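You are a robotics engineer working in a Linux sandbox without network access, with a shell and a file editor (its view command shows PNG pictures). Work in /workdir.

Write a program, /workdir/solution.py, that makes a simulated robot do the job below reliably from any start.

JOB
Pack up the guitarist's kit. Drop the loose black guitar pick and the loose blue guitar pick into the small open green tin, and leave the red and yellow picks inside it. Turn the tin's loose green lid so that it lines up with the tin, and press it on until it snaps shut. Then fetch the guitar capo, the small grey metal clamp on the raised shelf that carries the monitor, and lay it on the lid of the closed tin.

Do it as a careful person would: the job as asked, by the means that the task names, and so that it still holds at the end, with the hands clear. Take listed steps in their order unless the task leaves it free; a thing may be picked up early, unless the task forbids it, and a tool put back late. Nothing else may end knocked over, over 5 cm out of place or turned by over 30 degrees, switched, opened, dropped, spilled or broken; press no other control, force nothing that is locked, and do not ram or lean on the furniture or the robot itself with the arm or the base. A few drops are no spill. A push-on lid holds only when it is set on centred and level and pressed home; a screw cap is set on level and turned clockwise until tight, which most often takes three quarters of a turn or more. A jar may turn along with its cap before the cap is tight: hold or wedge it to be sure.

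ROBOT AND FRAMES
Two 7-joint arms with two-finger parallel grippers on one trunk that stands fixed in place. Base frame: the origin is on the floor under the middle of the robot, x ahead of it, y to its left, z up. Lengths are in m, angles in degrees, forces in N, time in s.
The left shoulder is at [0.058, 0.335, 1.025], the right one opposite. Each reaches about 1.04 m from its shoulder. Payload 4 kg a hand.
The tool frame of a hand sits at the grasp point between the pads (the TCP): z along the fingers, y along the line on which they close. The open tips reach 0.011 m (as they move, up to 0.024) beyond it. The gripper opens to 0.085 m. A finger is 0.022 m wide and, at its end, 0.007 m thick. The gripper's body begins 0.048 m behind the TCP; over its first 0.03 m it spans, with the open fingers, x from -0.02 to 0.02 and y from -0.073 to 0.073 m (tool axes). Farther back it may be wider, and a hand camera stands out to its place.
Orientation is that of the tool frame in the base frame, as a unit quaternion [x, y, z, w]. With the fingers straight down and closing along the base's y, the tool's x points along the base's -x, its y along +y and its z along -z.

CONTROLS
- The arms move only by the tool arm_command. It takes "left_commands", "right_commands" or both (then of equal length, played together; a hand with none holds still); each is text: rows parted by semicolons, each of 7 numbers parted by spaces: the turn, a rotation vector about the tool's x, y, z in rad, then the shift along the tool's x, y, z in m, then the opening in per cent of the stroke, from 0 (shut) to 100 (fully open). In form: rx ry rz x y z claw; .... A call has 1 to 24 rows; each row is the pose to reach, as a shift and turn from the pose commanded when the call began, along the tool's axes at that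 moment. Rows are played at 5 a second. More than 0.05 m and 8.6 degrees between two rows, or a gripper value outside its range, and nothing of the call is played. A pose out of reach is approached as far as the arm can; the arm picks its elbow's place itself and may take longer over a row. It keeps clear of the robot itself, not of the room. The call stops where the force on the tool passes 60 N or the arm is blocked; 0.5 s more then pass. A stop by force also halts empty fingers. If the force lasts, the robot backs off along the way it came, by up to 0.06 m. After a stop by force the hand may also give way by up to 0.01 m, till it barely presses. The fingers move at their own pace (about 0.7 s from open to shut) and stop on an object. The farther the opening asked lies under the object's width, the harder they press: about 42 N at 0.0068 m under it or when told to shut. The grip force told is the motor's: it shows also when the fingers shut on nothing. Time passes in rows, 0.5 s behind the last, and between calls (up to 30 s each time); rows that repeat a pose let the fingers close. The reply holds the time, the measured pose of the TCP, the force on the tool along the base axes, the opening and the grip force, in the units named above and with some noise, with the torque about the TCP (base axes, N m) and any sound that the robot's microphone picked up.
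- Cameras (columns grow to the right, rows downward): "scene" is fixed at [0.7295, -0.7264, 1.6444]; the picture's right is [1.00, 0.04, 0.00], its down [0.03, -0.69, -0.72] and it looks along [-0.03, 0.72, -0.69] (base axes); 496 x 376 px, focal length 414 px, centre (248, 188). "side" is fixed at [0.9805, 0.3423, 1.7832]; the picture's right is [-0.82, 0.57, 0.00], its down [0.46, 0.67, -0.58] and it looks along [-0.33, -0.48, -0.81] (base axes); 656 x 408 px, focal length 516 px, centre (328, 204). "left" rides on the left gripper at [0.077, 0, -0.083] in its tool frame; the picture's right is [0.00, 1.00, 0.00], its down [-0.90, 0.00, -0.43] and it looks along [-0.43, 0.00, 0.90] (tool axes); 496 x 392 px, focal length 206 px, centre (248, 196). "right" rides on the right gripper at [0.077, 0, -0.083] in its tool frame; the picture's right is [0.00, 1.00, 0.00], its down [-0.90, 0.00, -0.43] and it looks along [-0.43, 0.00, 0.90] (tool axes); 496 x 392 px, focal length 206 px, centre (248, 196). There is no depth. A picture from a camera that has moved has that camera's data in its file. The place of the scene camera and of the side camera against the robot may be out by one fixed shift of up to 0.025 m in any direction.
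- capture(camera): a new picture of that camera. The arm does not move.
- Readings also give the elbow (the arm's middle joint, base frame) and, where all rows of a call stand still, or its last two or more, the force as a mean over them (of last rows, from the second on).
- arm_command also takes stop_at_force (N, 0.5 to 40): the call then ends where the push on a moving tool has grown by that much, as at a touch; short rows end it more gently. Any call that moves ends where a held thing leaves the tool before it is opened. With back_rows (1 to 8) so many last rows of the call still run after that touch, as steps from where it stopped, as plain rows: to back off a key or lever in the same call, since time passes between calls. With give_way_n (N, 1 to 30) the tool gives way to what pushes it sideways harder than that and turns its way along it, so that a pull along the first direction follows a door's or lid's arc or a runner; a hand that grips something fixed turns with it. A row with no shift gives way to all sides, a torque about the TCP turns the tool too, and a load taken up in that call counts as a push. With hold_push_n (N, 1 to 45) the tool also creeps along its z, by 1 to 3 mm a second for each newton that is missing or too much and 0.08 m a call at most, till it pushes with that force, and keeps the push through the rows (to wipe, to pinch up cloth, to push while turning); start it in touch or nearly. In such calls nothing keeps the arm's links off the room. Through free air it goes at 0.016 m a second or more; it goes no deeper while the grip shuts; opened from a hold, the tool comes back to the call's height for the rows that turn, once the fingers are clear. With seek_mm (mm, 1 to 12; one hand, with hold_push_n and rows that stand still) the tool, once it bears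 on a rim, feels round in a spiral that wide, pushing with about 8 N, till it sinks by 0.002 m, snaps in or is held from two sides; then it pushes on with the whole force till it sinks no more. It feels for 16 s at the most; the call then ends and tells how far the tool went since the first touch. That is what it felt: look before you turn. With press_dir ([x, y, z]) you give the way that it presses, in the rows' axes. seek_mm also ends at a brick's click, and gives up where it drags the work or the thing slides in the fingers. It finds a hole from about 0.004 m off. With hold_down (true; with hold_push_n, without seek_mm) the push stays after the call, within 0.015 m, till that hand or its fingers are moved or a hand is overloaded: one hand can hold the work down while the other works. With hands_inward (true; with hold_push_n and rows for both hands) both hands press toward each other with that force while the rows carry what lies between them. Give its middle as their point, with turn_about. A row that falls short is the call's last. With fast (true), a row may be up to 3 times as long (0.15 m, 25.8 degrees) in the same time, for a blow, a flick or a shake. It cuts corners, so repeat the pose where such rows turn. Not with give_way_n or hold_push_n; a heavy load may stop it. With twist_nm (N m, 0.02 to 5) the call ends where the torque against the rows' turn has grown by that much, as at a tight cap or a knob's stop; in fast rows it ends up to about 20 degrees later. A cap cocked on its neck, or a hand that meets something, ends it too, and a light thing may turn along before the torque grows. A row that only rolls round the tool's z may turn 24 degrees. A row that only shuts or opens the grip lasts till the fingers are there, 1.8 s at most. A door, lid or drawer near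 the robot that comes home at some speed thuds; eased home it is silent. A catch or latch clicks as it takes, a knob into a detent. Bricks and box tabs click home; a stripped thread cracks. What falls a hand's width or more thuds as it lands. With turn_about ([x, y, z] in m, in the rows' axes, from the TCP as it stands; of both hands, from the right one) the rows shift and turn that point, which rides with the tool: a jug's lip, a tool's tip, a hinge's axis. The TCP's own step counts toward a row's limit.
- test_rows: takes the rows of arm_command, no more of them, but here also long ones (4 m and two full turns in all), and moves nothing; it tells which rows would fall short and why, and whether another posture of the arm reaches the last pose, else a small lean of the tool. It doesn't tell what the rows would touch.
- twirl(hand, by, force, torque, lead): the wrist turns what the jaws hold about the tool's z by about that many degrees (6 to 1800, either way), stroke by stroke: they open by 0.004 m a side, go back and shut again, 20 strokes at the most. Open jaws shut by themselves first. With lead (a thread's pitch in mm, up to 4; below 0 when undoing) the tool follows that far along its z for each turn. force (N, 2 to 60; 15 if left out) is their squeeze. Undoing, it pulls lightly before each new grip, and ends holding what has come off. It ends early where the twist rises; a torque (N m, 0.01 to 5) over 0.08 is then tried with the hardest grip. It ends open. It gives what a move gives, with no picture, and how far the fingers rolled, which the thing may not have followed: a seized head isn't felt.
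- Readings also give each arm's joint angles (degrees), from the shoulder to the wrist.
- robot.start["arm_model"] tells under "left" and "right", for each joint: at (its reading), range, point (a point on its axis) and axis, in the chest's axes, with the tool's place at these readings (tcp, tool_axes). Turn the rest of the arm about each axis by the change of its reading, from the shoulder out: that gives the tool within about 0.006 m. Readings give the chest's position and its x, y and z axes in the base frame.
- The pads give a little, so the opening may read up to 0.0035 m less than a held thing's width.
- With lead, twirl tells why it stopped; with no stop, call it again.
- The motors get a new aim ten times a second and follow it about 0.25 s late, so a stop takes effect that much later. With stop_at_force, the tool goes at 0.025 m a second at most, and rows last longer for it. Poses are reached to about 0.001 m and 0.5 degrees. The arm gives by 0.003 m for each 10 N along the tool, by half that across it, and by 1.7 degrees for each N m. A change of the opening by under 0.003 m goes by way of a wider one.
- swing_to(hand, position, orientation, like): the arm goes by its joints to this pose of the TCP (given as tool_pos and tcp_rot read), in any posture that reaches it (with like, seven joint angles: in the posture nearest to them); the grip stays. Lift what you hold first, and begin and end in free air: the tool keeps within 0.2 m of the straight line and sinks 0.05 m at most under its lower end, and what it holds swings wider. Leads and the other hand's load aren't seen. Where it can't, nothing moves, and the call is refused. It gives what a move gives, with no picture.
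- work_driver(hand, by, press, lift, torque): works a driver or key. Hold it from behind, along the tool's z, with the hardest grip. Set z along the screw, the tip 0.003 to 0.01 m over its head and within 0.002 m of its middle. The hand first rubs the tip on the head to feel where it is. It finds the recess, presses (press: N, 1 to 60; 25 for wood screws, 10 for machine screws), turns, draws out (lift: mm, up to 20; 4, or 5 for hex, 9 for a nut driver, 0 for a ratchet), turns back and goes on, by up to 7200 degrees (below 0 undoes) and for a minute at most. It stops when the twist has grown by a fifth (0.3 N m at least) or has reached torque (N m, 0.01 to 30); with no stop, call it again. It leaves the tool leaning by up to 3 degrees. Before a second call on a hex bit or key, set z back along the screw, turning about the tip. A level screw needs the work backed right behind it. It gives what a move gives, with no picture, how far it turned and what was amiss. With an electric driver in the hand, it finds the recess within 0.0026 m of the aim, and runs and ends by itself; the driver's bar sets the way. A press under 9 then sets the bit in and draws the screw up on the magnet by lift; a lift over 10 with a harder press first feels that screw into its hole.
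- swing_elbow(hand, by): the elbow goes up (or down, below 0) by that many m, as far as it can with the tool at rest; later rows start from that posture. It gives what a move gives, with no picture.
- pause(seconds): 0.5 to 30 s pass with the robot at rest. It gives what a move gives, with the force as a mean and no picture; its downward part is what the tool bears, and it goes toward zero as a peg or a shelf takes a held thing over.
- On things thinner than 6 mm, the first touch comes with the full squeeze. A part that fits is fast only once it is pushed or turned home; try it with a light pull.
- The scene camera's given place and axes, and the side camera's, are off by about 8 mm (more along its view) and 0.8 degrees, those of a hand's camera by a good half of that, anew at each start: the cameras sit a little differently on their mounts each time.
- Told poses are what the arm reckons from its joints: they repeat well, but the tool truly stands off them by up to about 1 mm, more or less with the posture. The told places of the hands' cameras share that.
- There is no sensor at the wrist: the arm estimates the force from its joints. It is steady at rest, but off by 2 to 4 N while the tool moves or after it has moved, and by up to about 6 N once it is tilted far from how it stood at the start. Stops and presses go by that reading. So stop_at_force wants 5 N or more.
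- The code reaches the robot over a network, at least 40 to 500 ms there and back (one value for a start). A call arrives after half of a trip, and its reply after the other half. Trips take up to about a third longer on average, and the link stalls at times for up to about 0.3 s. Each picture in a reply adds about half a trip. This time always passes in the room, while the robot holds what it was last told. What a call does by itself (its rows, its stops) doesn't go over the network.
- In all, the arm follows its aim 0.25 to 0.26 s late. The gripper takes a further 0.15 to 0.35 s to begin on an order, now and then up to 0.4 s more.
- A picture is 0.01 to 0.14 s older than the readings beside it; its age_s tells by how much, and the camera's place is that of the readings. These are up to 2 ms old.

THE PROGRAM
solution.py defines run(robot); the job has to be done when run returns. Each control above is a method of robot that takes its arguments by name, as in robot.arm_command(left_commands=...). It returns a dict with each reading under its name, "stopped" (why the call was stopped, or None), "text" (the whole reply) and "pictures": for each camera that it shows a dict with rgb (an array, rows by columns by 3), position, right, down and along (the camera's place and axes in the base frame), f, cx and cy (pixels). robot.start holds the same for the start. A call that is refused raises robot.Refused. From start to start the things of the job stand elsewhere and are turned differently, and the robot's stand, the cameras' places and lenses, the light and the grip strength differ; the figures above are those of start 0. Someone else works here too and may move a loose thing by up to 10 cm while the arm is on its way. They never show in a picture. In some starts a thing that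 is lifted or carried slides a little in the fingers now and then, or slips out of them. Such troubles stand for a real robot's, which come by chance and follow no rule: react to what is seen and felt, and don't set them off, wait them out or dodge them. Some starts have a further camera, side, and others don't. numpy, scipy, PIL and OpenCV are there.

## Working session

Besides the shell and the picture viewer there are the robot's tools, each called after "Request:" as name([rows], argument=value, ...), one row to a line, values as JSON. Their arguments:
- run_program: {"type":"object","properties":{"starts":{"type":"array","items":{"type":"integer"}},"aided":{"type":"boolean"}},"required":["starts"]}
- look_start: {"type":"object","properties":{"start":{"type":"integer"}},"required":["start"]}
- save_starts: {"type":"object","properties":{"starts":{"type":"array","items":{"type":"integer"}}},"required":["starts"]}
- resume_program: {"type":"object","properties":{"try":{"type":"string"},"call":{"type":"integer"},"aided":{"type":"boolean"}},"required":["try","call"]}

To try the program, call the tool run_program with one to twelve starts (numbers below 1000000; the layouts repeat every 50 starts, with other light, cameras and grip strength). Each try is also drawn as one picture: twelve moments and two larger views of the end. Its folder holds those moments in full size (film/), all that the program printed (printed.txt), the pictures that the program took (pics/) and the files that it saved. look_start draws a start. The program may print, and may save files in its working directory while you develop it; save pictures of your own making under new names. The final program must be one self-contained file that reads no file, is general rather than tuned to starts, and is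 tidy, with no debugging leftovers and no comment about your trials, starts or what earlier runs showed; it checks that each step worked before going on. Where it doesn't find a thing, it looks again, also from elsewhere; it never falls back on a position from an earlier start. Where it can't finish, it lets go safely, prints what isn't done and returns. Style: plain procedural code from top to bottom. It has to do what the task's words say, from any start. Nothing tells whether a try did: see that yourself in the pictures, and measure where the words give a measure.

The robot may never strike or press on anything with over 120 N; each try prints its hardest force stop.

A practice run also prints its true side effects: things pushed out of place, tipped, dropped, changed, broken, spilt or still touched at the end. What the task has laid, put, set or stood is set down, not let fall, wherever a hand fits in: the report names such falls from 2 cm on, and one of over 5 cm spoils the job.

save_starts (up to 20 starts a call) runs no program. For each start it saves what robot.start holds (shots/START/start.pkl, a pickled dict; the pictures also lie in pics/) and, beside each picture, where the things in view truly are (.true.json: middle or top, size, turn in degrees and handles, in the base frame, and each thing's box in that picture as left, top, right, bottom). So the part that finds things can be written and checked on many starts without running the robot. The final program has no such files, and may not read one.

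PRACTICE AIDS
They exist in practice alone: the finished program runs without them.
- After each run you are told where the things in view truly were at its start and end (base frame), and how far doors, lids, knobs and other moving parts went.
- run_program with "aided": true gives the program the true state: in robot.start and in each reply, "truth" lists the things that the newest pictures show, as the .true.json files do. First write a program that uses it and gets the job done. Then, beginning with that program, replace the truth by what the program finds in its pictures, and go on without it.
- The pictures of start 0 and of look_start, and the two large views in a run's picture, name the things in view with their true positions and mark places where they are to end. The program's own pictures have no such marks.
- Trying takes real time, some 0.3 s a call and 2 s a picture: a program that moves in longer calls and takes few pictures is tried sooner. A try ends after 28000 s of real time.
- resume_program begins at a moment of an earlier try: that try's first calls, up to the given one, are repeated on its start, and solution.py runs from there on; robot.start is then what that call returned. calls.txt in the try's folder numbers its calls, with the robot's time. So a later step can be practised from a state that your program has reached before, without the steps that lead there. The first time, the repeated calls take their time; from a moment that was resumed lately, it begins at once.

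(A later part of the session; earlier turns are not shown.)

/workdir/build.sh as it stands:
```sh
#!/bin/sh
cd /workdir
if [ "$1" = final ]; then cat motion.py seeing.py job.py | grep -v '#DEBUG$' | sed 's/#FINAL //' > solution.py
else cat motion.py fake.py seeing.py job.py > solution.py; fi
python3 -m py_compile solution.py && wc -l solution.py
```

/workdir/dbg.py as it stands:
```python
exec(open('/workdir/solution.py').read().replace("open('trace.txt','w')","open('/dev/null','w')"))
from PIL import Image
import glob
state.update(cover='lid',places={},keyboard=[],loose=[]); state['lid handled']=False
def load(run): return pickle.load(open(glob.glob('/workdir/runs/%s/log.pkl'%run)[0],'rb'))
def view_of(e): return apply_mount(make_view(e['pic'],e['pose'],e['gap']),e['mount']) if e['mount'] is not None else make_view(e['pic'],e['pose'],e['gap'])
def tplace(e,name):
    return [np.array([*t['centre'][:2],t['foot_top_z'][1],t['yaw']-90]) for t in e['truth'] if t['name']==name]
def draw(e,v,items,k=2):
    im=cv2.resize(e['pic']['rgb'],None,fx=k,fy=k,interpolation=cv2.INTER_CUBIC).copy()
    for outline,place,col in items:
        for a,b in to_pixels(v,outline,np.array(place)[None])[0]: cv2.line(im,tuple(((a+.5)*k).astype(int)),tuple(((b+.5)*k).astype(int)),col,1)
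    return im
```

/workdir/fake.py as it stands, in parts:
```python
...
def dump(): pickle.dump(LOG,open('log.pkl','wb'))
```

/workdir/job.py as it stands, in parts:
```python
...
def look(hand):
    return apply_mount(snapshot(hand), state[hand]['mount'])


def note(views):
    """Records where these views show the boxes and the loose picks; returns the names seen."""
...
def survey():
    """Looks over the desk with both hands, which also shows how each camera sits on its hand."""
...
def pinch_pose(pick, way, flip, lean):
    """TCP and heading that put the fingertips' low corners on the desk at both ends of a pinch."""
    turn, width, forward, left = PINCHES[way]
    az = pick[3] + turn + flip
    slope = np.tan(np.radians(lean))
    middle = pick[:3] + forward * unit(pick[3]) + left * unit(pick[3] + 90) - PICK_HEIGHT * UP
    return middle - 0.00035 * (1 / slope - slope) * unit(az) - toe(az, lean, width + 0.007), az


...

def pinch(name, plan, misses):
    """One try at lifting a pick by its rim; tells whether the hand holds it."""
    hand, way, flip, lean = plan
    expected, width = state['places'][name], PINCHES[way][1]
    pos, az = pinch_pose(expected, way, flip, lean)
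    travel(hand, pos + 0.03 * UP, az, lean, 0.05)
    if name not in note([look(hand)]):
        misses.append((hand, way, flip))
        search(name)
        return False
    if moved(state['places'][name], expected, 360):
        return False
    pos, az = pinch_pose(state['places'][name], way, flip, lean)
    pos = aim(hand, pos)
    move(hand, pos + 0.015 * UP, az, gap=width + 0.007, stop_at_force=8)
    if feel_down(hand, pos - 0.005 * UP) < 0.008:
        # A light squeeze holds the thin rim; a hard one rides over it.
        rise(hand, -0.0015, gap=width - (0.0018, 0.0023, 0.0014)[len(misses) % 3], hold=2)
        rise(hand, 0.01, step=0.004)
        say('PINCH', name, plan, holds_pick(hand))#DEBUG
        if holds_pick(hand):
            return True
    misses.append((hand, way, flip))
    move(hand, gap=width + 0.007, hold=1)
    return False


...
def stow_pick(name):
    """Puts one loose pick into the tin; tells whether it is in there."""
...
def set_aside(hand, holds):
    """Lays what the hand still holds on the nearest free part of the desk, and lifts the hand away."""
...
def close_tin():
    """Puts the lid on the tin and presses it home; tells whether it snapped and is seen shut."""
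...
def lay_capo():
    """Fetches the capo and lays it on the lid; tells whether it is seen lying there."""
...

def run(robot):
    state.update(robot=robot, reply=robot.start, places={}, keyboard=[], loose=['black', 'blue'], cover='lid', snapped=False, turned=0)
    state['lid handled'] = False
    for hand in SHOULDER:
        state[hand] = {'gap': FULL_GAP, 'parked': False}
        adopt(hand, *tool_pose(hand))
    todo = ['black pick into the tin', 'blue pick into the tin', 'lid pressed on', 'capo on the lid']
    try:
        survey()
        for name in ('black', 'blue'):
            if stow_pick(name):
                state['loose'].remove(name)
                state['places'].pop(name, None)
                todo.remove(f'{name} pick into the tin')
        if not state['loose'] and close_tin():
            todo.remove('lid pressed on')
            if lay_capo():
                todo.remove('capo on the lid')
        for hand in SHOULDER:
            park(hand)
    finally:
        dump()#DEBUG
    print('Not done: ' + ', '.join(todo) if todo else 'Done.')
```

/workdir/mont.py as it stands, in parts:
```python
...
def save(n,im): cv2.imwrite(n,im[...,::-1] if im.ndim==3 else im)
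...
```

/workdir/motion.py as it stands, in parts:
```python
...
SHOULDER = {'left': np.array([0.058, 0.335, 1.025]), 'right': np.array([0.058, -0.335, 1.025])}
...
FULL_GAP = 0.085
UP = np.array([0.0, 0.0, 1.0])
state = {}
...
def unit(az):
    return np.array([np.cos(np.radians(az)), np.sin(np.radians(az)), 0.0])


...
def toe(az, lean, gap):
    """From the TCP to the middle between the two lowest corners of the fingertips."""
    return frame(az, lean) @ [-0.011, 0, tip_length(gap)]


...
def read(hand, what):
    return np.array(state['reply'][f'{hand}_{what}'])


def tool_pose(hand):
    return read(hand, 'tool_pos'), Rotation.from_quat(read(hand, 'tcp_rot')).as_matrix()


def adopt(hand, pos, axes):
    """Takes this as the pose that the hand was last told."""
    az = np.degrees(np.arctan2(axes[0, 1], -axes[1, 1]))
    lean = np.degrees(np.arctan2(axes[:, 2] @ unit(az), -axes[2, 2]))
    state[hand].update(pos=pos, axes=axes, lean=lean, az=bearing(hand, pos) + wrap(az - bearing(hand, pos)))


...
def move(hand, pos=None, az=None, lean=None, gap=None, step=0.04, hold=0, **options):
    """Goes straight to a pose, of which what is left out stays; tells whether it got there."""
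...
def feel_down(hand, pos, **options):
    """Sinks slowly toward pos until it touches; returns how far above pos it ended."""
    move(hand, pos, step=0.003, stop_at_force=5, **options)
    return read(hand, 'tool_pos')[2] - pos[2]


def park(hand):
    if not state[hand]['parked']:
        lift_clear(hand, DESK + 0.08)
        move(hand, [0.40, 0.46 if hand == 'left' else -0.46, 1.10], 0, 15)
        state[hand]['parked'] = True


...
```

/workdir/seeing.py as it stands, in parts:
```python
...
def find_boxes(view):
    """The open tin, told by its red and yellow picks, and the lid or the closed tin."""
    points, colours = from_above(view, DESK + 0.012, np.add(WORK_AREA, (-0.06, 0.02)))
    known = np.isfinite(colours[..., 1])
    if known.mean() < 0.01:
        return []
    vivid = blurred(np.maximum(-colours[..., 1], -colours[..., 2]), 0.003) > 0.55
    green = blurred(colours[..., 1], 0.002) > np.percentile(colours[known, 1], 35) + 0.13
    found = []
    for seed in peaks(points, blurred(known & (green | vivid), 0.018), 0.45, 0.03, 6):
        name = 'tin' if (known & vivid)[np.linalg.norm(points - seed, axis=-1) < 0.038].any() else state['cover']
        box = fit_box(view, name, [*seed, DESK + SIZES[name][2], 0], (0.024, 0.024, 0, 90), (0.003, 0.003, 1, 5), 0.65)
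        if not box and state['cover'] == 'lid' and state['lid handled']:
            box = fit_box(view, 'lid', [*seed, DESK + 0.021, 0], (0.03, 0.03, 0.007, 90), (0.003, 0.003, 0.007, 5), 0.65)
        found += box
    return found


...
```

```bash
cd /workdir && grep -n "saw" runs/022_start62/trace.txt | grep -v "tin\|lid" | cut -c1-130 | head -60; N=$(grep -n "ASTRAY" runs/022_start62/trace.txt | head -1 | cut -d: -f1); sed -n "$((N-12)),$((N+6))p" runs/022_start62/trace.txt | cut -c1-220
```

```text
21:   saw black [   0.629     0.0359    0.8212 -156.75  ] 
22:   saw blue [  0.7973  -0.0652   0.8212 -31.25  ] 
28:   saw black [   0.6301    0.0377    0.8212 -157.    ] 
36:   saw black [   0.6288    0.0367    0.8212 -156.125 ] 
47:   saw black [   0.6277    0.0373    0.8212 -155.25  ] 
58:   saw black [   0.627     0.0375    0.8212 -155.5   ] 
66:   saw black [   0.6264    0.0364    0.8212 -155.375 ] 
77:   saw black [   0.6259    0.0365    0.8212 -153.25  ] 
88:   saw black [   0.6266    0.0363    0.8212 -150.125 ] 
99:   saw black [   0.6255    0.0364    0.8212 -147.75  ] 
107:   saw black [   0.6238    0.0359    0.8212 -146.625 ] 
118:   saw black [   0.6241    0.036     0.8212 -145.    ] 
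129:   saw black [   0.624     0.0359    0.8212 -143.75  ] 
140:   saw black [   0.6237    0.0363    0.8212 -142.875 ] 
151:   saw black [   0.6229    0.0367    0.8212 -142.5   ] 
162:   saw black [   0.6222    0.0364    0.8212 -143.125 ] 
173:   saw black [   0.6219    0.0366    0.8212 -143.25  ] 
184:   saw black [   0.6214    0.0364    0.8212 -142.875 ] 
195:   saw black [   0.6203    0.0362    0.8212 -141.    ] 
206:   saw black [   0.6199    0.0365    0.8212 -141.    ] 
214:   saw black [   0.621     0.0353    0.8212 -134.875 ] 
225:   saw black [   0.6204    0.0353    0.8212 -134.75  ] 
233:   saw black [   0.6236    0.0332    0.8212 -121.5   ] 
241:   saw black [   0.6234    0.0325    0.8212 -119.875 ] 
252:   saw black [   0.623     0.0322    0.8212 -120.    ] 
260:   saw black [   0.6225    0.0314    0.8212 -117.    ] 
268:   saw black [   0.6204    0.0304    0.8212 -120.25  ] 
276:   saw black [   0.6265    0.0283    0.8212 -106.875 ] 
291:   saw blue [  0.7979  -0.0635   0.8212 -30.5   ] 
303:   saw blue [  0.7976  -0.0649   0.8212 -33.25  ] 
312:   saw blue [  0.7967  -0.0639   0.8212 -32.375 ] 
321:   saw blue [  0.7971  -0.0661   0.8212 -35.5   ] 
333:   saw blue [  0.7979  -0.0666   0.8212 -36.375 ] 
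342:   saw blue [   0.7759   -0.0926    0.8212 -144.5   ] 
354:   saw blue [   0.777    -0.0947    0.8212 -146.875 ] 
362:   saw blue [   0.7772   -0.0947    0.8212 -144.    ] 
373:   saw blue [   0.7767   -0.0946    0.8212 -145.375 ] 
381:   saw blue [   0.7774   -0.0954    0.8212 -141.375 ] 
389:   saw blue [   0.7785   -0.0966    0.8212 -141.125 ] 
397:   saw blue [   0.7794   -0.0971    0.8212 -140.    ] 
408:   saw blue [   0.7803   -0.0977    0.8212 -139.25  ] 
416:   saw blue [   0.781    -0.0983    0.8212 -137.375 ] 
426:   saw blue [   0.7803   -0.0988    0.8212 -132.875 ] 
441:   saw blue [   0.7791   -0.099     0.8212 -137.125 ] 
449:   saw blue [   0.7795   -0.1001    0.8212 -136.375 ] 
457:   saw blue [   0.7814   -0.1003    0.8212 -133.75  ] 
465:   saw blue [   0.7819   -0.1008    0.8212 -134.375 ] 
473:   saw blue [   0.7919   -0.1022    0.8212 -146.25  ] 
481:   saw blue [   0.7919   -0.1022    0.8212 -146.5   ] 
489:   saw blue [   0.7924   -0.103     0.8212 -147.5   ] 
501:   saw blue [   0.7924   -0.1033    0.8212 -151.375 ] 
513:   saw blue [   0.7928   -0.104     0.8212 -154.375 ] 
522:   saw blue [   0.7924   -0.1038    0.8212 -155.25  ] 
534:   saw blue [   0.7933   -0.1035    0.8212 -155.25  ] 
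  r t=492 [ 0.7988 -0.0666  0.8537] 54 23 err [-0.6  0.4  0. ] F [0.7, -0.4, -0.2] g 0.0235 0.1   
  r t=494 [ 0.7988 -0.0666  0.8537] 54 23 err [-0.3  0.1 -0.8] F [0.2, -0.4, -0.1] g 0.0323 0.0   
  r t=496 [ 0.7982 -0.0663  0.8756] 54 23 err [-0.6  0.8  0.2] F [-0.2, -0.7, -0.3] g 0.0504 0.1   
LOOK 37 right run
   saw tin [  0.8078   0.0729   0.84   -12.6562] 
   saw blue [   0.7759   -0.0926    0.8212 -144.5   ] 
  r t=502 [ 0.7749 -0.0913  0.8606] -54 23 err [-1.5  1.  -0.8] F [0.7, 1.2, 0.9] g 0.0323 0.1   {'stop_at_force': 8}
  r t=504 [ 0.7749 -0.0913  0.8366] -54 23 err [-1.1  1.1  9.5] F [0.3, 1.1, 1.1] g 0.0323 0.0 TOUCH  {'stop_at_force': 5}
  r t=506 [ 0.7738 -0.0902  0.8456] -55 23 err [ 1.1 -0.8  0.3] F [1.2, 1.6, 2.3] g 0.0235 0.0   
  r t=507 [ 0.7738 -0.0902  0.8556] -55 23 err [ 0.2 -1.1  0. ] F [1.4, 0.2, 0.9] g 0.0235 0.2   
  r t=509 [ 0.7738 -0.0902  0.8556] -55 23 err [ 0.1 -1.1 -0.2] F [1.2, -0.2, 1.0] g 0.0323 0.0   
  r t=511 [ 0.7738 -0.0902  0.89  ] -55 23 err [ -1.6  -1.9 -12.2] F [0.6, -0.9, 0.9] g 0.0323 0.0   
ASTRAY
  r t=512 [ 0.7722 -0.0921  0.89  ] -55 23 err [-2.2 -1.2  0.1] F [0.3, -0.8, 0.3] g 0.0323 0.1   
  r t=516 [ 0.7817 -0.0898  0.89  ] 59 23 err [-0.3 -0.7  0.4] F [0.2, -0.6, 0.7] g 0.0508 0.0   
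  r t=518 [ 0.7817 -0.0898  0.876 ] 59 23 err [-0.1 -0.   0.6] F [0.3, -0.1, 1.2] g 0.0508 0.0   
LOOK 38 right run
   saw blue [   0.777    -0.0947    0.8212 -146.875 ] 
  r t=521 [ 0.7824 -0.0929  0.861 ] 57 23 err [-0.4  0.3 -0.6] F [-0.1, -0.1, 0.4] g 0.0275 0.1   {'stop_at_force': 8}
```

```bash
cd /workdir && cat > t19.py <<'E'
exec(open('/workdir/dbg.py').read())
L=load('022_start60')
ims=[cv2.resize(L[i]['pic']['rgb'][60:260,130:370],None,fx=2,fy=2,interpolation=cv2.INTER_CUBIC) for i in (21,22,23,24,25,len(L)-1)]
Image.fromarray(np.vstack([np.hstack(ims[:3]),np.hstack(ims[3:])])).save('v/a.png')
E
python3 t19.py; sed -n 189,222p runs/022_start60/trace.txt | cut -c1-160
```

```text
SEARCH black
  r t=295 [ 0.8166 -0.0758  0.9   ] 47 29 err [-1.   1.3 -0.5] F [2.0, 0.6, -1.4] g 0.0504 0.1   
  r t=299 [ 0.4  -0.46  1.1 ] 0 15 err [-1.1  0.9 -1. ] F [1.5, -0.6, -0.7] g 0.0504 0.2   
  l t=302 [0.52  0.12  0.955] -30 20 err [ 0.9 -0.6  0. ] F [1.4, 0.9, -0.2] g 0.0853 0.0   
LOOK 23 left lookouts
   saw tin [0.5594 0.0197 0.84   7.5   ] 
   saw lid [0.6307 0.1995 0.828  0.    ] 
  l t=306 [0.68  0.12  0.955] -15 35 err [0.6 0.4 0. ] F [2.2, 1.0, 0.3] g 0.0853 0.1   
LOOK 24 left lookouts
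   saw lid [0.6302 0.2003 0.828  0.1562] 
   saw black [  0.8164  -0.0778   0.8212 -57.375 ] 
   saw blue [  0.7736  -0.0117   0.8212 103.375 ] 
  l t=314 [0.4  0.46 1.1 ] 0 15 err [ 0.4 -0.3  0.4] F [1.1, -0.5, -1.5] g 0.0853 0.1   
  r t=318 [ 0.8168 -0.0776  0.89  ] 33 23 err [-0.3 -0.1  1.5] F [1.7, -0.9, -1.5] g 0.0504 0.1   
  r t=320 [ 0.8168 -0.0776  0.8756] 33 23 err [-1.   1.4  0.1] F [1.1, -0.6, 0.1] g 0.0504 0.0   
LOOK 25 right run
SEARCH black
  r t=323 [ 0.8168 -0.0776  0.9   ] 33 23 err [-1.1  1.3 -0.3] F [1.3, -1.5, -0.3] g 0.0504 0.2   
  r t=327 [ 0.4  -0.46  1.1 ] 0 15 err [-1.7  1.4 -1.7] F [0.7, -0.3, -1.5] g 0.0504 0.0   
  l t=331 [0.52  0.12  0.955] -30 20 err [ 1.2  0.4 -0.1] F [1.3, 0.5, 0.2] g 0.0853 0.1   
LOOK 26 left lookouts
   saw tin [0.5591 0.02   0.84   7.6562] 
   saw lid [ 0.6304  0.1995  0.828  -0.1562] 
  l t=335 [0.68  0.12  0.955] -15 35 err [0.9 1.2 0.3] F [2.9, 0.0, -0.9] g 0.0853 0.0   
LOOK 27 left lookouts
   saw lid [0.6297 0.2004 0.828  0.    ] 
   saw black [  0.8162  -0.0779   0.8212 -57.375 ] 
   saw blue [  0.7736  -0.0118   0.8212 102.625 ] 
  l t=342 [0.4  0.46 1.1 ] 0 15 err [ 0.9 -0.4  0. ] F [1.1, -0.2, 0.8] g 0.0853 0.1   
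  r t=347 [ 0.8165 -0.0777  0.89  ] 33 23 err [-0.7  0.4  1.4] F [0.3, -0.1, -1.4] g 0.0504 0.1   
  r t=349 [ 0.8165 -0.0777  0.8756] 33 23 err [-1.2  1.1  0.3] F [1.4, -0.6, -1.3] g 0.0504 0.0   
LOOK 28 right run
SEARCH black
  r t=351 [ 0.8165 -0.0777  0.9   ] 33 23 err [-1.4  0.7  0. ] F [1.0, -1.1, -1.3] g 0.0504 0.0   
```

View /workdir/v/a.png

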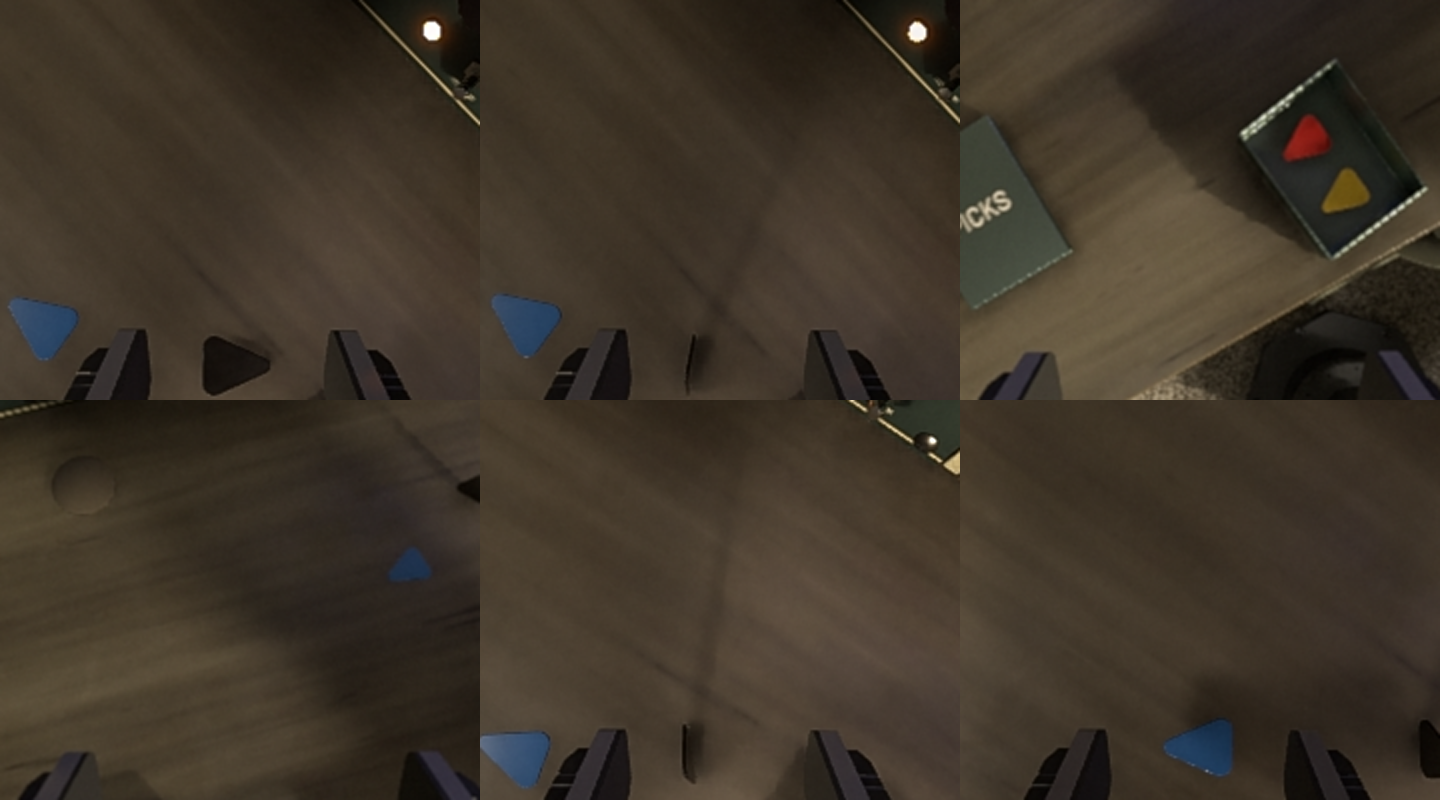

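```bash
cd /workdir && ./sm.py '0[12][0168]*' | cut -c1-200; cat runs/0*/trace.txt | grep -o "\] g [0-9.]* [0-9.]* [A-Za-z].\{0,70\}" | sed 's/\] g [0-9.]* [0-9.]* //' | grep -v TOUCH | cut -c1-60 | sort | uniq -c | sort -rn | head
```

```text
/workdir/runs/010_start19 [Errno 2] No such file or directory: '/workdir/runs/010_start19/trace.txt'
/workdir/runs/010_start36 [Errno 2] No such file or directory: '/workdir/runs/010_start36/trace.txt'
/workdir/runs/011_start0 [Errno 2] No such file or directory: '/workdir/runs/011_start0/trace.txt'
016_start53 t=124 looks 19 pbla+ pblu+ L s snap- | 
016_start57 t=114 looks 20 pbla+ pblu+ L s snap- | 
016_start61 t=140 looks 21 pbla+ pblu- pblu+ L s snap- | 
016_start66 t=115 looks 20 pbla+ pblu+ L s snap- | 
016_start71 t=156 looks 21 pbla+ pblu+ L s snap- | 
016_start77 t=118 looks 20 pbla+ pblu+ L s snap- | 
016_start82 t=166 looks 20 pbla+ pblu+ L s snap- | 
016_start86 t=131 looks 20 pbla+ pblu+ L s snap- | 
018_start50 t=414 looks 62 pbla+ c+ pblu+ c+ L s s snap- L L S:tin L S:tin L S:tin L S:tin L S:tin L S:tin L S:tin L S:tin L S:tin L S:tin | Not done: lid pressed on, capo on the lid
018_start51 t=213 looks 38 pbla+ c+ pblu+ c+ L s s s s s s snap+ Sh C laid+ | Done.
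018_start52 t=188 looks 24 pbla+ c+ pblu+ c+ L s snap+ Sh C laid+ | Done.
018_start53 t=193 looks 25 pbla- pbla+ c+ pblu- pblu- pblu+ c+ L s snap+ Sh C laid+ | Done.
018_start54 t=112 looks 14 pbla+ c+ pblu- pblu+ c+ L0 | Not done: lid pressed on, capo on the lid
018_start55 t=219 looks 26 pbla+ c+ pblu+ c+ L L s snap+ Sh C laid+ | Done.
020_start50 t=179 looks 21 pbla+ c+ pblu+ c+ L snap+ Sh C laid+ | Done.
020_start54 t=253 looks 37 pbla- pbla+ c+ S:black S:black pblu+ c+ | Not done: black pick into the tin, lid pressed on, capo on the lid
020_start56 t=202 looks 21 pbla+ c+ pblu+ c- pblu+ c+ L snap+ Sh C laid+ | Done.
020_start57 t=179 looks 22 pbla- pbla+ c+ pblu- pblu+ c+ L snap+ Sh C C laid+ | Done.
020_start58 t=163 looks 20 pbla+ c+ pblu- pblu+ c+ L snap+ Sh C laid+ | Done.
020_start59 t=156 looks 19 pbla+ c+ pblu+ c+ L snap+ Sh C laid+ | Done.
020_start60 t=214 looks 26 pbla- pbla+ c+ pblu+ c+ L S:tin | Not done: lid pressed on, capo on the lid
020_start88 t=226 looks 23 pbla- pbla- pbla+ c+ pblu+ c+ L0 N L snap+ Sh C laid+ | Done.
021_start54 t=247 looks 28 pbla- pbla- pbla+ c+ pblu- pblu+ c+ L0 N L0 N L snap+ Sh C C laid+ | Done.
021_start60 t=278 looks 25 pbla+ c+ pblu- pblu- pblu- pblu- pblu+ c+ L snap+ Sh C laid+ | Done.
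021_start61 t=211 looks 22 pbla+ c+ pblu+ c+ L snap+ Sh C laid+ | Done.
021_start62 t=348 looks 30 pbla+ c+ pblu- pblu- pblu- pblu- pblu- pblu- pblu- pblu- pblu+ c+ L snap+ Sh C laid+ | Done.
021_start63 t=228 looks 23 pbla+ c+ pblu+ c+ L snap+ Sh C C laid+ | Done.
021_start64 t=181 looks 20 pbla+ c+ pblu+ c+ L snap+ Sh C laid+ | Done.
021_start65 t=179 looks 21 pbla+ c+ pblu- pblu+ c+ L snap+ Sh C laid+ | Done.
021_start66 t=169 looks 21 pbla+ c+ pblu+ c+ L snap+ Sh C laid+ | Done.
021_start67 t=202 looks 20 pbla+ c+ pblu+ c+ L snap+ Sh C laid+ | Done.
021_start68 t=195 looks 21 pbla+ c+ pblu+ c+ L snap+ Sh C laid+ | Done.
     38 stopped in row 3 (left hand): the held thing left the tool; 
     11 stopped in row 1 (left hand): the held thing left the tool; 
      8 stopped in row 3 (right hand): the held thing left the tool;
      6 q [ -3  44 -39  88  21  50  47]   
      6 q [ -3  44 -39  88  20  50  48]   
      4 stopped in row 2 (left hand): the held thing left the tool; 
      4 stopped in row 1 (right hand): the held thing left the tool;
      4 q [ 24  55  13  56 -21  55  32]   
      4 q [ 14  64 -11  37  -2  77  77]   
      4 q [ -3  45 -39  88  21  50  47]   
```

```bash
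cd /workdir && python3 - <<'E'
s=open('job.py').read()
s=s.replace('''def pinch(name, plan, misses):''','''def topple(hand, pos):
    """Lays a pick flat that may have landed on its edge, where it hardly shows from above."""
    move(hand, pos + 0.012 * UP, gap=0.036, stop_at_force=8)
    for gap in (0.012, 0.036):
        move(hand, gap=gap, hold=2)


def pinch(name, plan, misses):''')
s=s.replace('''    if name not in note([look(hand)]):
        misses.append((hand, way, flip))
''','''    if name not in note([look(hand)]):
        if misses:
            topple(hand, pos)
        misses.append((hand, way, flip))
''')
s=s.replace("if feel_down(hand, pos - 0.005 * UP) < 0.008:\n        # A light","if feel_down(hand, pos - 0.009 * UP) < 0.012:\n        # A light")
s=s.replace("(0.0018, 0.0023, 0.0014)[len(misses) % 3]","(0.0015, 0.0019, 0.0012)[len(misses) % 3]")
s=s.replace("return middle - 0.00035 * (1 / slope - slope) * unit(az) - toe(az, lean, width + 0.007), az",
 "return middle - 0.00035 * (1 + 1 / slope - slope) * unit(az) - toe(az, lean, width + 0.007), az")
i=s.index("def run(robot):")
s=s[:i]+'''def pack(todo):
    """Takes the steps in their order, and strikes each off the list once it is seen to be done."""
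    survey()
    for name in ('black', 'blue'):
        if stow_pick(name):
            state['loose'].remove(name)
            state['places'].pop(name, None)
            todo.remove(f'{name} pick into the tin')
    if not state['loose'] and close_tin():
        todo.remove('lid pressed on')
        if lay_capo():
            todo.remove('capo on the lid')


def run(robot):
    state.update(robot=robot, reply=robot.start, places={}, keyboard=[], loose=['black', 'blue'],
                 cover='lid', lid_handled=False, snapped=False, turned=0)
    for hand in SHOULDER:
        state[hand] = {'gap': FULL_GAP, 'parked': False}
        adopt(hand, *tool_pose(hand))
    todo = ['black pick into the tin', 'blue pick into the tin', 'lid pressed on', 'capo on the lid']
    import atexit; state['dump'] = atexit.register(dump)#DEBUG
    try:
        pack(todo)
    except robot.Refused as refusal:
        print('The robot refused a call:', refusal)
        for hand in filter(holds_pick, SHOULDER):
            set_aside(hand, holds_pick)
    finally: dump()#DEBUG
    for hand in SHOULDER:
        park(hand)
    print('Not done: ' + ', '.join(todo) if todo else 'Done.')
'''
s=s.replace("    import atexit; state['dump'] = atexit.register(dump)#DEBUG\n","")
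s=s.replace("state['lid handled']","state['lid_handled']")
open('job.py','w').write(s)
for f in ('seeing.py','dbg.py'):
    t=open(f).read().replace("state['lid handled']","state['lid_handled']"); open(f,'w').write(t)
E
./build.sh; grep -n "right 0.0504\|LOOK 22" runs/022_start60/trace.txt | head -3; grep -n "capture" runs/022_start60/calls.txt | sed -n 21,24p
```

```text
1176 solution.py
187:LOOK 22 right run
144:144 263.8 s capture
154:154 280.8 s capture
161:161 292.7 s capture
165:165 302.2 s capture
```

Request:
resume_program(try="022_start60", call=161, aided=true)

```text
start 60: the program ran to its end; ended at 563 s after 124 calls; force stops 0; side effects: none; picture: runs/023_start60/film.png
truly, at the start (base frame, m): guitar pick middle [0.813, -0.067, 0.821], turned 39.0 degrees; pick tin middle [0.557, 0.021, 0.83], turned 97.0 degrees; guitar pick middle [0.774, -0.011, 0.821], turned -168.0 degrees; guitar capo middle [0.988, -0.308, 0.987], turned -93.0 degrees; tin lid middle [0.63, 0.2, 0.824], turned -90.0 degrees; guitar pick middle [0.538, 0.02, 0.825], turned -173.0 degrees; guitar pick middle [0.574, 0.025, 0.825], turned -173.0 degrees; alt key middle [0.71, -0.177, 0.827], slid to -0.0 (shut 0.0, open 0.002); fn key middle [0.71, -0.154, 0.827], slid to -0.0 (shut 0.0, open 0.002); ctrl key middle [0.71, -0.128, 0.827], slid to -0.0 (shut 0.0, open 0.002); space key middle [0.71, -0.243, 0.827], slid to -0.0 (shut 0.0, open 0.002); letter x key middle [0.728, -0.183, 0.827], slid to -0.0 (shut 0.0, open 0.002); letter z key middle [0.728, -0.165, 0.827], slid to -0.0 (shut 0.0, open 0.002); letter c key middle [0.728, -0.202, 0.827], slid to -0.0 (shut 0.0, open 0.002); letter v key middle [0.728, -0.22, 0.827], slid to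 -0.0 (shut 0.0, open 0.002)
truly, at the end (base frame, m): guitar pick middle [0.56, 0.02, 0.826], turned 33.0 degrees; pick tin middle [0.56, 0.019, 0.83], turned 97.0 degrees; guitar pick middle [0.561, 0.02, 0.827], turned -146.0 degrees; guitar capo middle [0.561, 0.025, 0.852], turned -45.0 degrees; tin lid middle [0.56, 0.019, 0.838], turned -83.0 degrees; gel wrist rest middle [0.596, -0.61, 0.828]; pop filter middle [0.378, -0.865, 1.02], turned to -0.0 degrees (shut 0.0, open -60.0); keypad zero key middle [0.71, -0.472, 0.827], slid to -0.0 (shut 0.0, open 0.002); forward arrow key middle [0.71, -0.44, 0.827], slid to -0.0 (shut 0.0, open 0.002); down arrow key middle [0.71, -0.421, 0.827], slid to -0.0 (shut 0.0, open 0.002); back arrow key middle [0.71, -0.403, 0.827], slid to -0.0 (shut 0.0, open 0.002); second ctrl key middle [0.71, -0.376, 0.827], slid to -0.0 (shut 0.0, open 0.002); keypad enter key middle [0.719, -0.517, 0.827], slid to -0.0 (shut 0.0, open 0.002); second fn key middle [0.71, -0.353, 0.827], slid to -0.0 (shut 0.0, open 0.002); keypad one key middle [0.728, -0.462, 0.827], slid to -0.0 (shut 0.0, open 0.002); up arrow key middle [0.728, -0.421, 0.827], slid to -0.0 (shut 0.0, open 0.002)
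truly, parts that move: alt key slides from 0 (shut) to 2 (open) mm: -0 at the start, -0 to -0 on the way, -0 at the end; fn key slides from 0 (shut) to 2 (open) mm: -0 at the start, -0 to -0 on the way, -0 at the end; ctrl key slides from 0 (shut) to 2 (open) mm: -0 at the start, -0 to -0 on the way, -0 at the end; space key slides from 0 (shut) to 2 (open) mm: -0 at the start, -0 to -0 on the way, -0 at the end; letter x key slides from 0 (shut) to 2 (open) mm: -0 at the start, -0 to -0 on the way, -0 at the end; letter z key slides from 0 (shut) to 2 (open) mm: -0 at the start, -0 to -0 on the way, -0 at the end; letter c key slides from 0 (shut) to 2 (open) mm: -0 at the start, -0 to -0 on the way, -0 at the end; letter v key slides from 0 (shut) to 2 (open) mm: -0 at the start, -0 to -0 on the way, -0 at the end
Done.
```

```bash
cd /workdir && ./sm.py '023*' && grep -n "SEARCH\|PINCH\|saw black\|LOOK" runs/023_start60/trace.txt | head -40 | cut -c1-150
```

```text
023_start60 t=563 looks 29 S:black S:black S:black pbla+ c+ pblu+ c- L snap+ Sh C laid+ | Done.
4:LOOK 0 left survey
6:LOOK 1 left survey
8:LOOK 2 left survey
12:LOOK 3 right survey
14:LOOK 4 right survey
16:LOOK 5 right survey
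22:SEARCH black
25:LOOK 6 left lookouts
29:LOOK 7 left lookouts
31:   saw black [  0.8157  -0.0777   0.8212 -56.625 ] off [  5.7 -10.7] z -24.8 turn -8.6 tilt 90
36:LOOK 8 right pinch
37:SEARCH black
40:LOOK 9 right lookouts
43:LOOK 10 right lookouts
46:LOOK 11 right lookouts
52:LOOK 12 left lookouts
54:   saw black [  0.8157  -0.0778   0.8212 -56.75  ] off [  5.7 -10.8] z -24.8 turn -8.8 tilt 90
59:LOOK 13 right pinch
63:SEARCH black
66:LOOK 14 right lookouts
67:   saw black [  0.8181  -0.0742   0.8212 -47.25  ] off [ 1.1 -0.2] z 0.2 turn -0.2 tilt 0
71:LOOK 15 right pinch
72:   saw black [  0.8181  -0.0742   0.8212 -47.375 ] off [ 1.1 -0.2] z 0.2 turn -0.4 tilt 0
77:PINCH black ('right', 0, 90, 23) True
80:LOOK 16 right bring_to_tin
89:LOOK 17 right stow_pick
95:LOOK 18 right pinch
101:PINCH blue ('right', 0, -90, 23) True
104:LOOK 19 right bring_to_tin
111:LOOK 20 right stow_pick
119:LOOK 21 left inspect
124:LOOK 22 left inspect
131:LOOK 23 left bring_lid
147:LOOK 24 left inspect
149:SEARCH capo None
153:LOOK 25 right search_capo
156:LOOK 26 right take_capo
166:LOOK 27 right bring_capo
173:LOOK 28 right lay_capo
```

```bash
cd /workdir && sed -n 95,118p runs/023_start60/trace.txt | cut -c1-230
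```

```text
LOOK 18 right pinch
   saw blue [  0.7748  -0.0112   0.8212 102.5   ] off [ 0.8 -0.2] z 0.2 turn 0.5 tilt 0
  r t=445 [ 0.7748 -0.0113  0.8606] 13 23 err [-0.3  0.1 -0.4] F [0.9, -0.3, -0.3] g 0.0328 0.1   {'stop_at_force': 8}
  r t=448 [ 0.7748 -0.0113  0.8366] 13 23 err [0.1 0.9 8.1] F [-0.7, -0.6, -0.2] g 0.0328 0.3 TOUCH  {'stop_at_force': 5}
  r t=449 [ 0.7749 -0.0104  0.8432] 13 23 err [ 0.9 -0.2  1.9] F [-0.6, -0.9, 2.3] g 0.0252 2.8   
  r t=450 [ 0.7749 -0.0104  0.8532] 13 23 err [ 0.1 -0.5 -0.5] F [0.4, 0.0, -1.9] g 0.0252 1.6   
PINCH blue ('right', 0, -90, 23) True
  r t=452 [ 0.7749 -0.0104  0.8752] 13 23 err [ 0.2 -0.5 -0.4] F [0.8, 0.2, -1.8] g 0.0252 2.1   
  r t=455 [0.5579 0.023  0.8783] 36 23 err [ 0.6  1.1 -1. ] F [-0.3, -0.5, -1.6] g 0.0248 2.7   
LOOK 19 right bring_to_tin
   saw tin [0.557  0.0227 0.84   7.9375] off [1.  0.7] z 0.0 turn -0.1 tilt 0
  r t=458 [0.5577 0.0232 0.8783] 36 23 err [ 0.7  1.1 -0.6] F [-0.1, 0.0, -1.1] g 0.0239 0.0   
CARRIED blue False
  r t=460 [0.5577 0.0232 0.8783] 36 23 err [ 0.7  1.1 -0.6] F [-0.2, -0.3, -1.3] g 0.0319 0.1   
  r t=461 [0.5577 0.0232 0.895 ] 36 23 err [ 0.6  1.2 -0.8] F [-0.3, 0.0, -0.5] g 0.0319 0.0   
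  r t=463 [0.5577 0.0232 0.895 ] 36 23 err [ 0.6  1.  -0.9] F [0.8, -0.8, -0.7] g 0.0699 0.2   
LOOK 20 right stow_pick
   saw tin [0.5571 0.0225 0.84   7.6562] off [1.1 0.5] z 0.0 turn -0.3 tilt 0
INTIN [(1.36, 'blue'), (1.36, 'blue')]
LID ('left', np.float64(0.3125), np.float64(7.65625), 12)
  r t=466 [0.5577 0.0232 0.9   ] 36 23 err [ 0.2  0.8 -0.6] F [1.0, -0.1, -1.5] g 0.0699 0.0   
  r t=470 [ 0.4  -0.46  1.1 ] 0 15 err [-3.7  1.8 -0.1] F [1.2, 0.2, -1.4] g 0.0699 0.1   
  l t=474 [0.5564 0.0224 0.89  ] 8 12 err [0.  0.2 0.7] F [1.2, 0.7, -0.8] g 0.0853 0.0   
  l t=476 [0.5564 0.0224 0.8719] 8 12 err [ 0.6 -0.3  0.5] F [1.0, -1.1, -1.5] g 0.0853 0.1   
```

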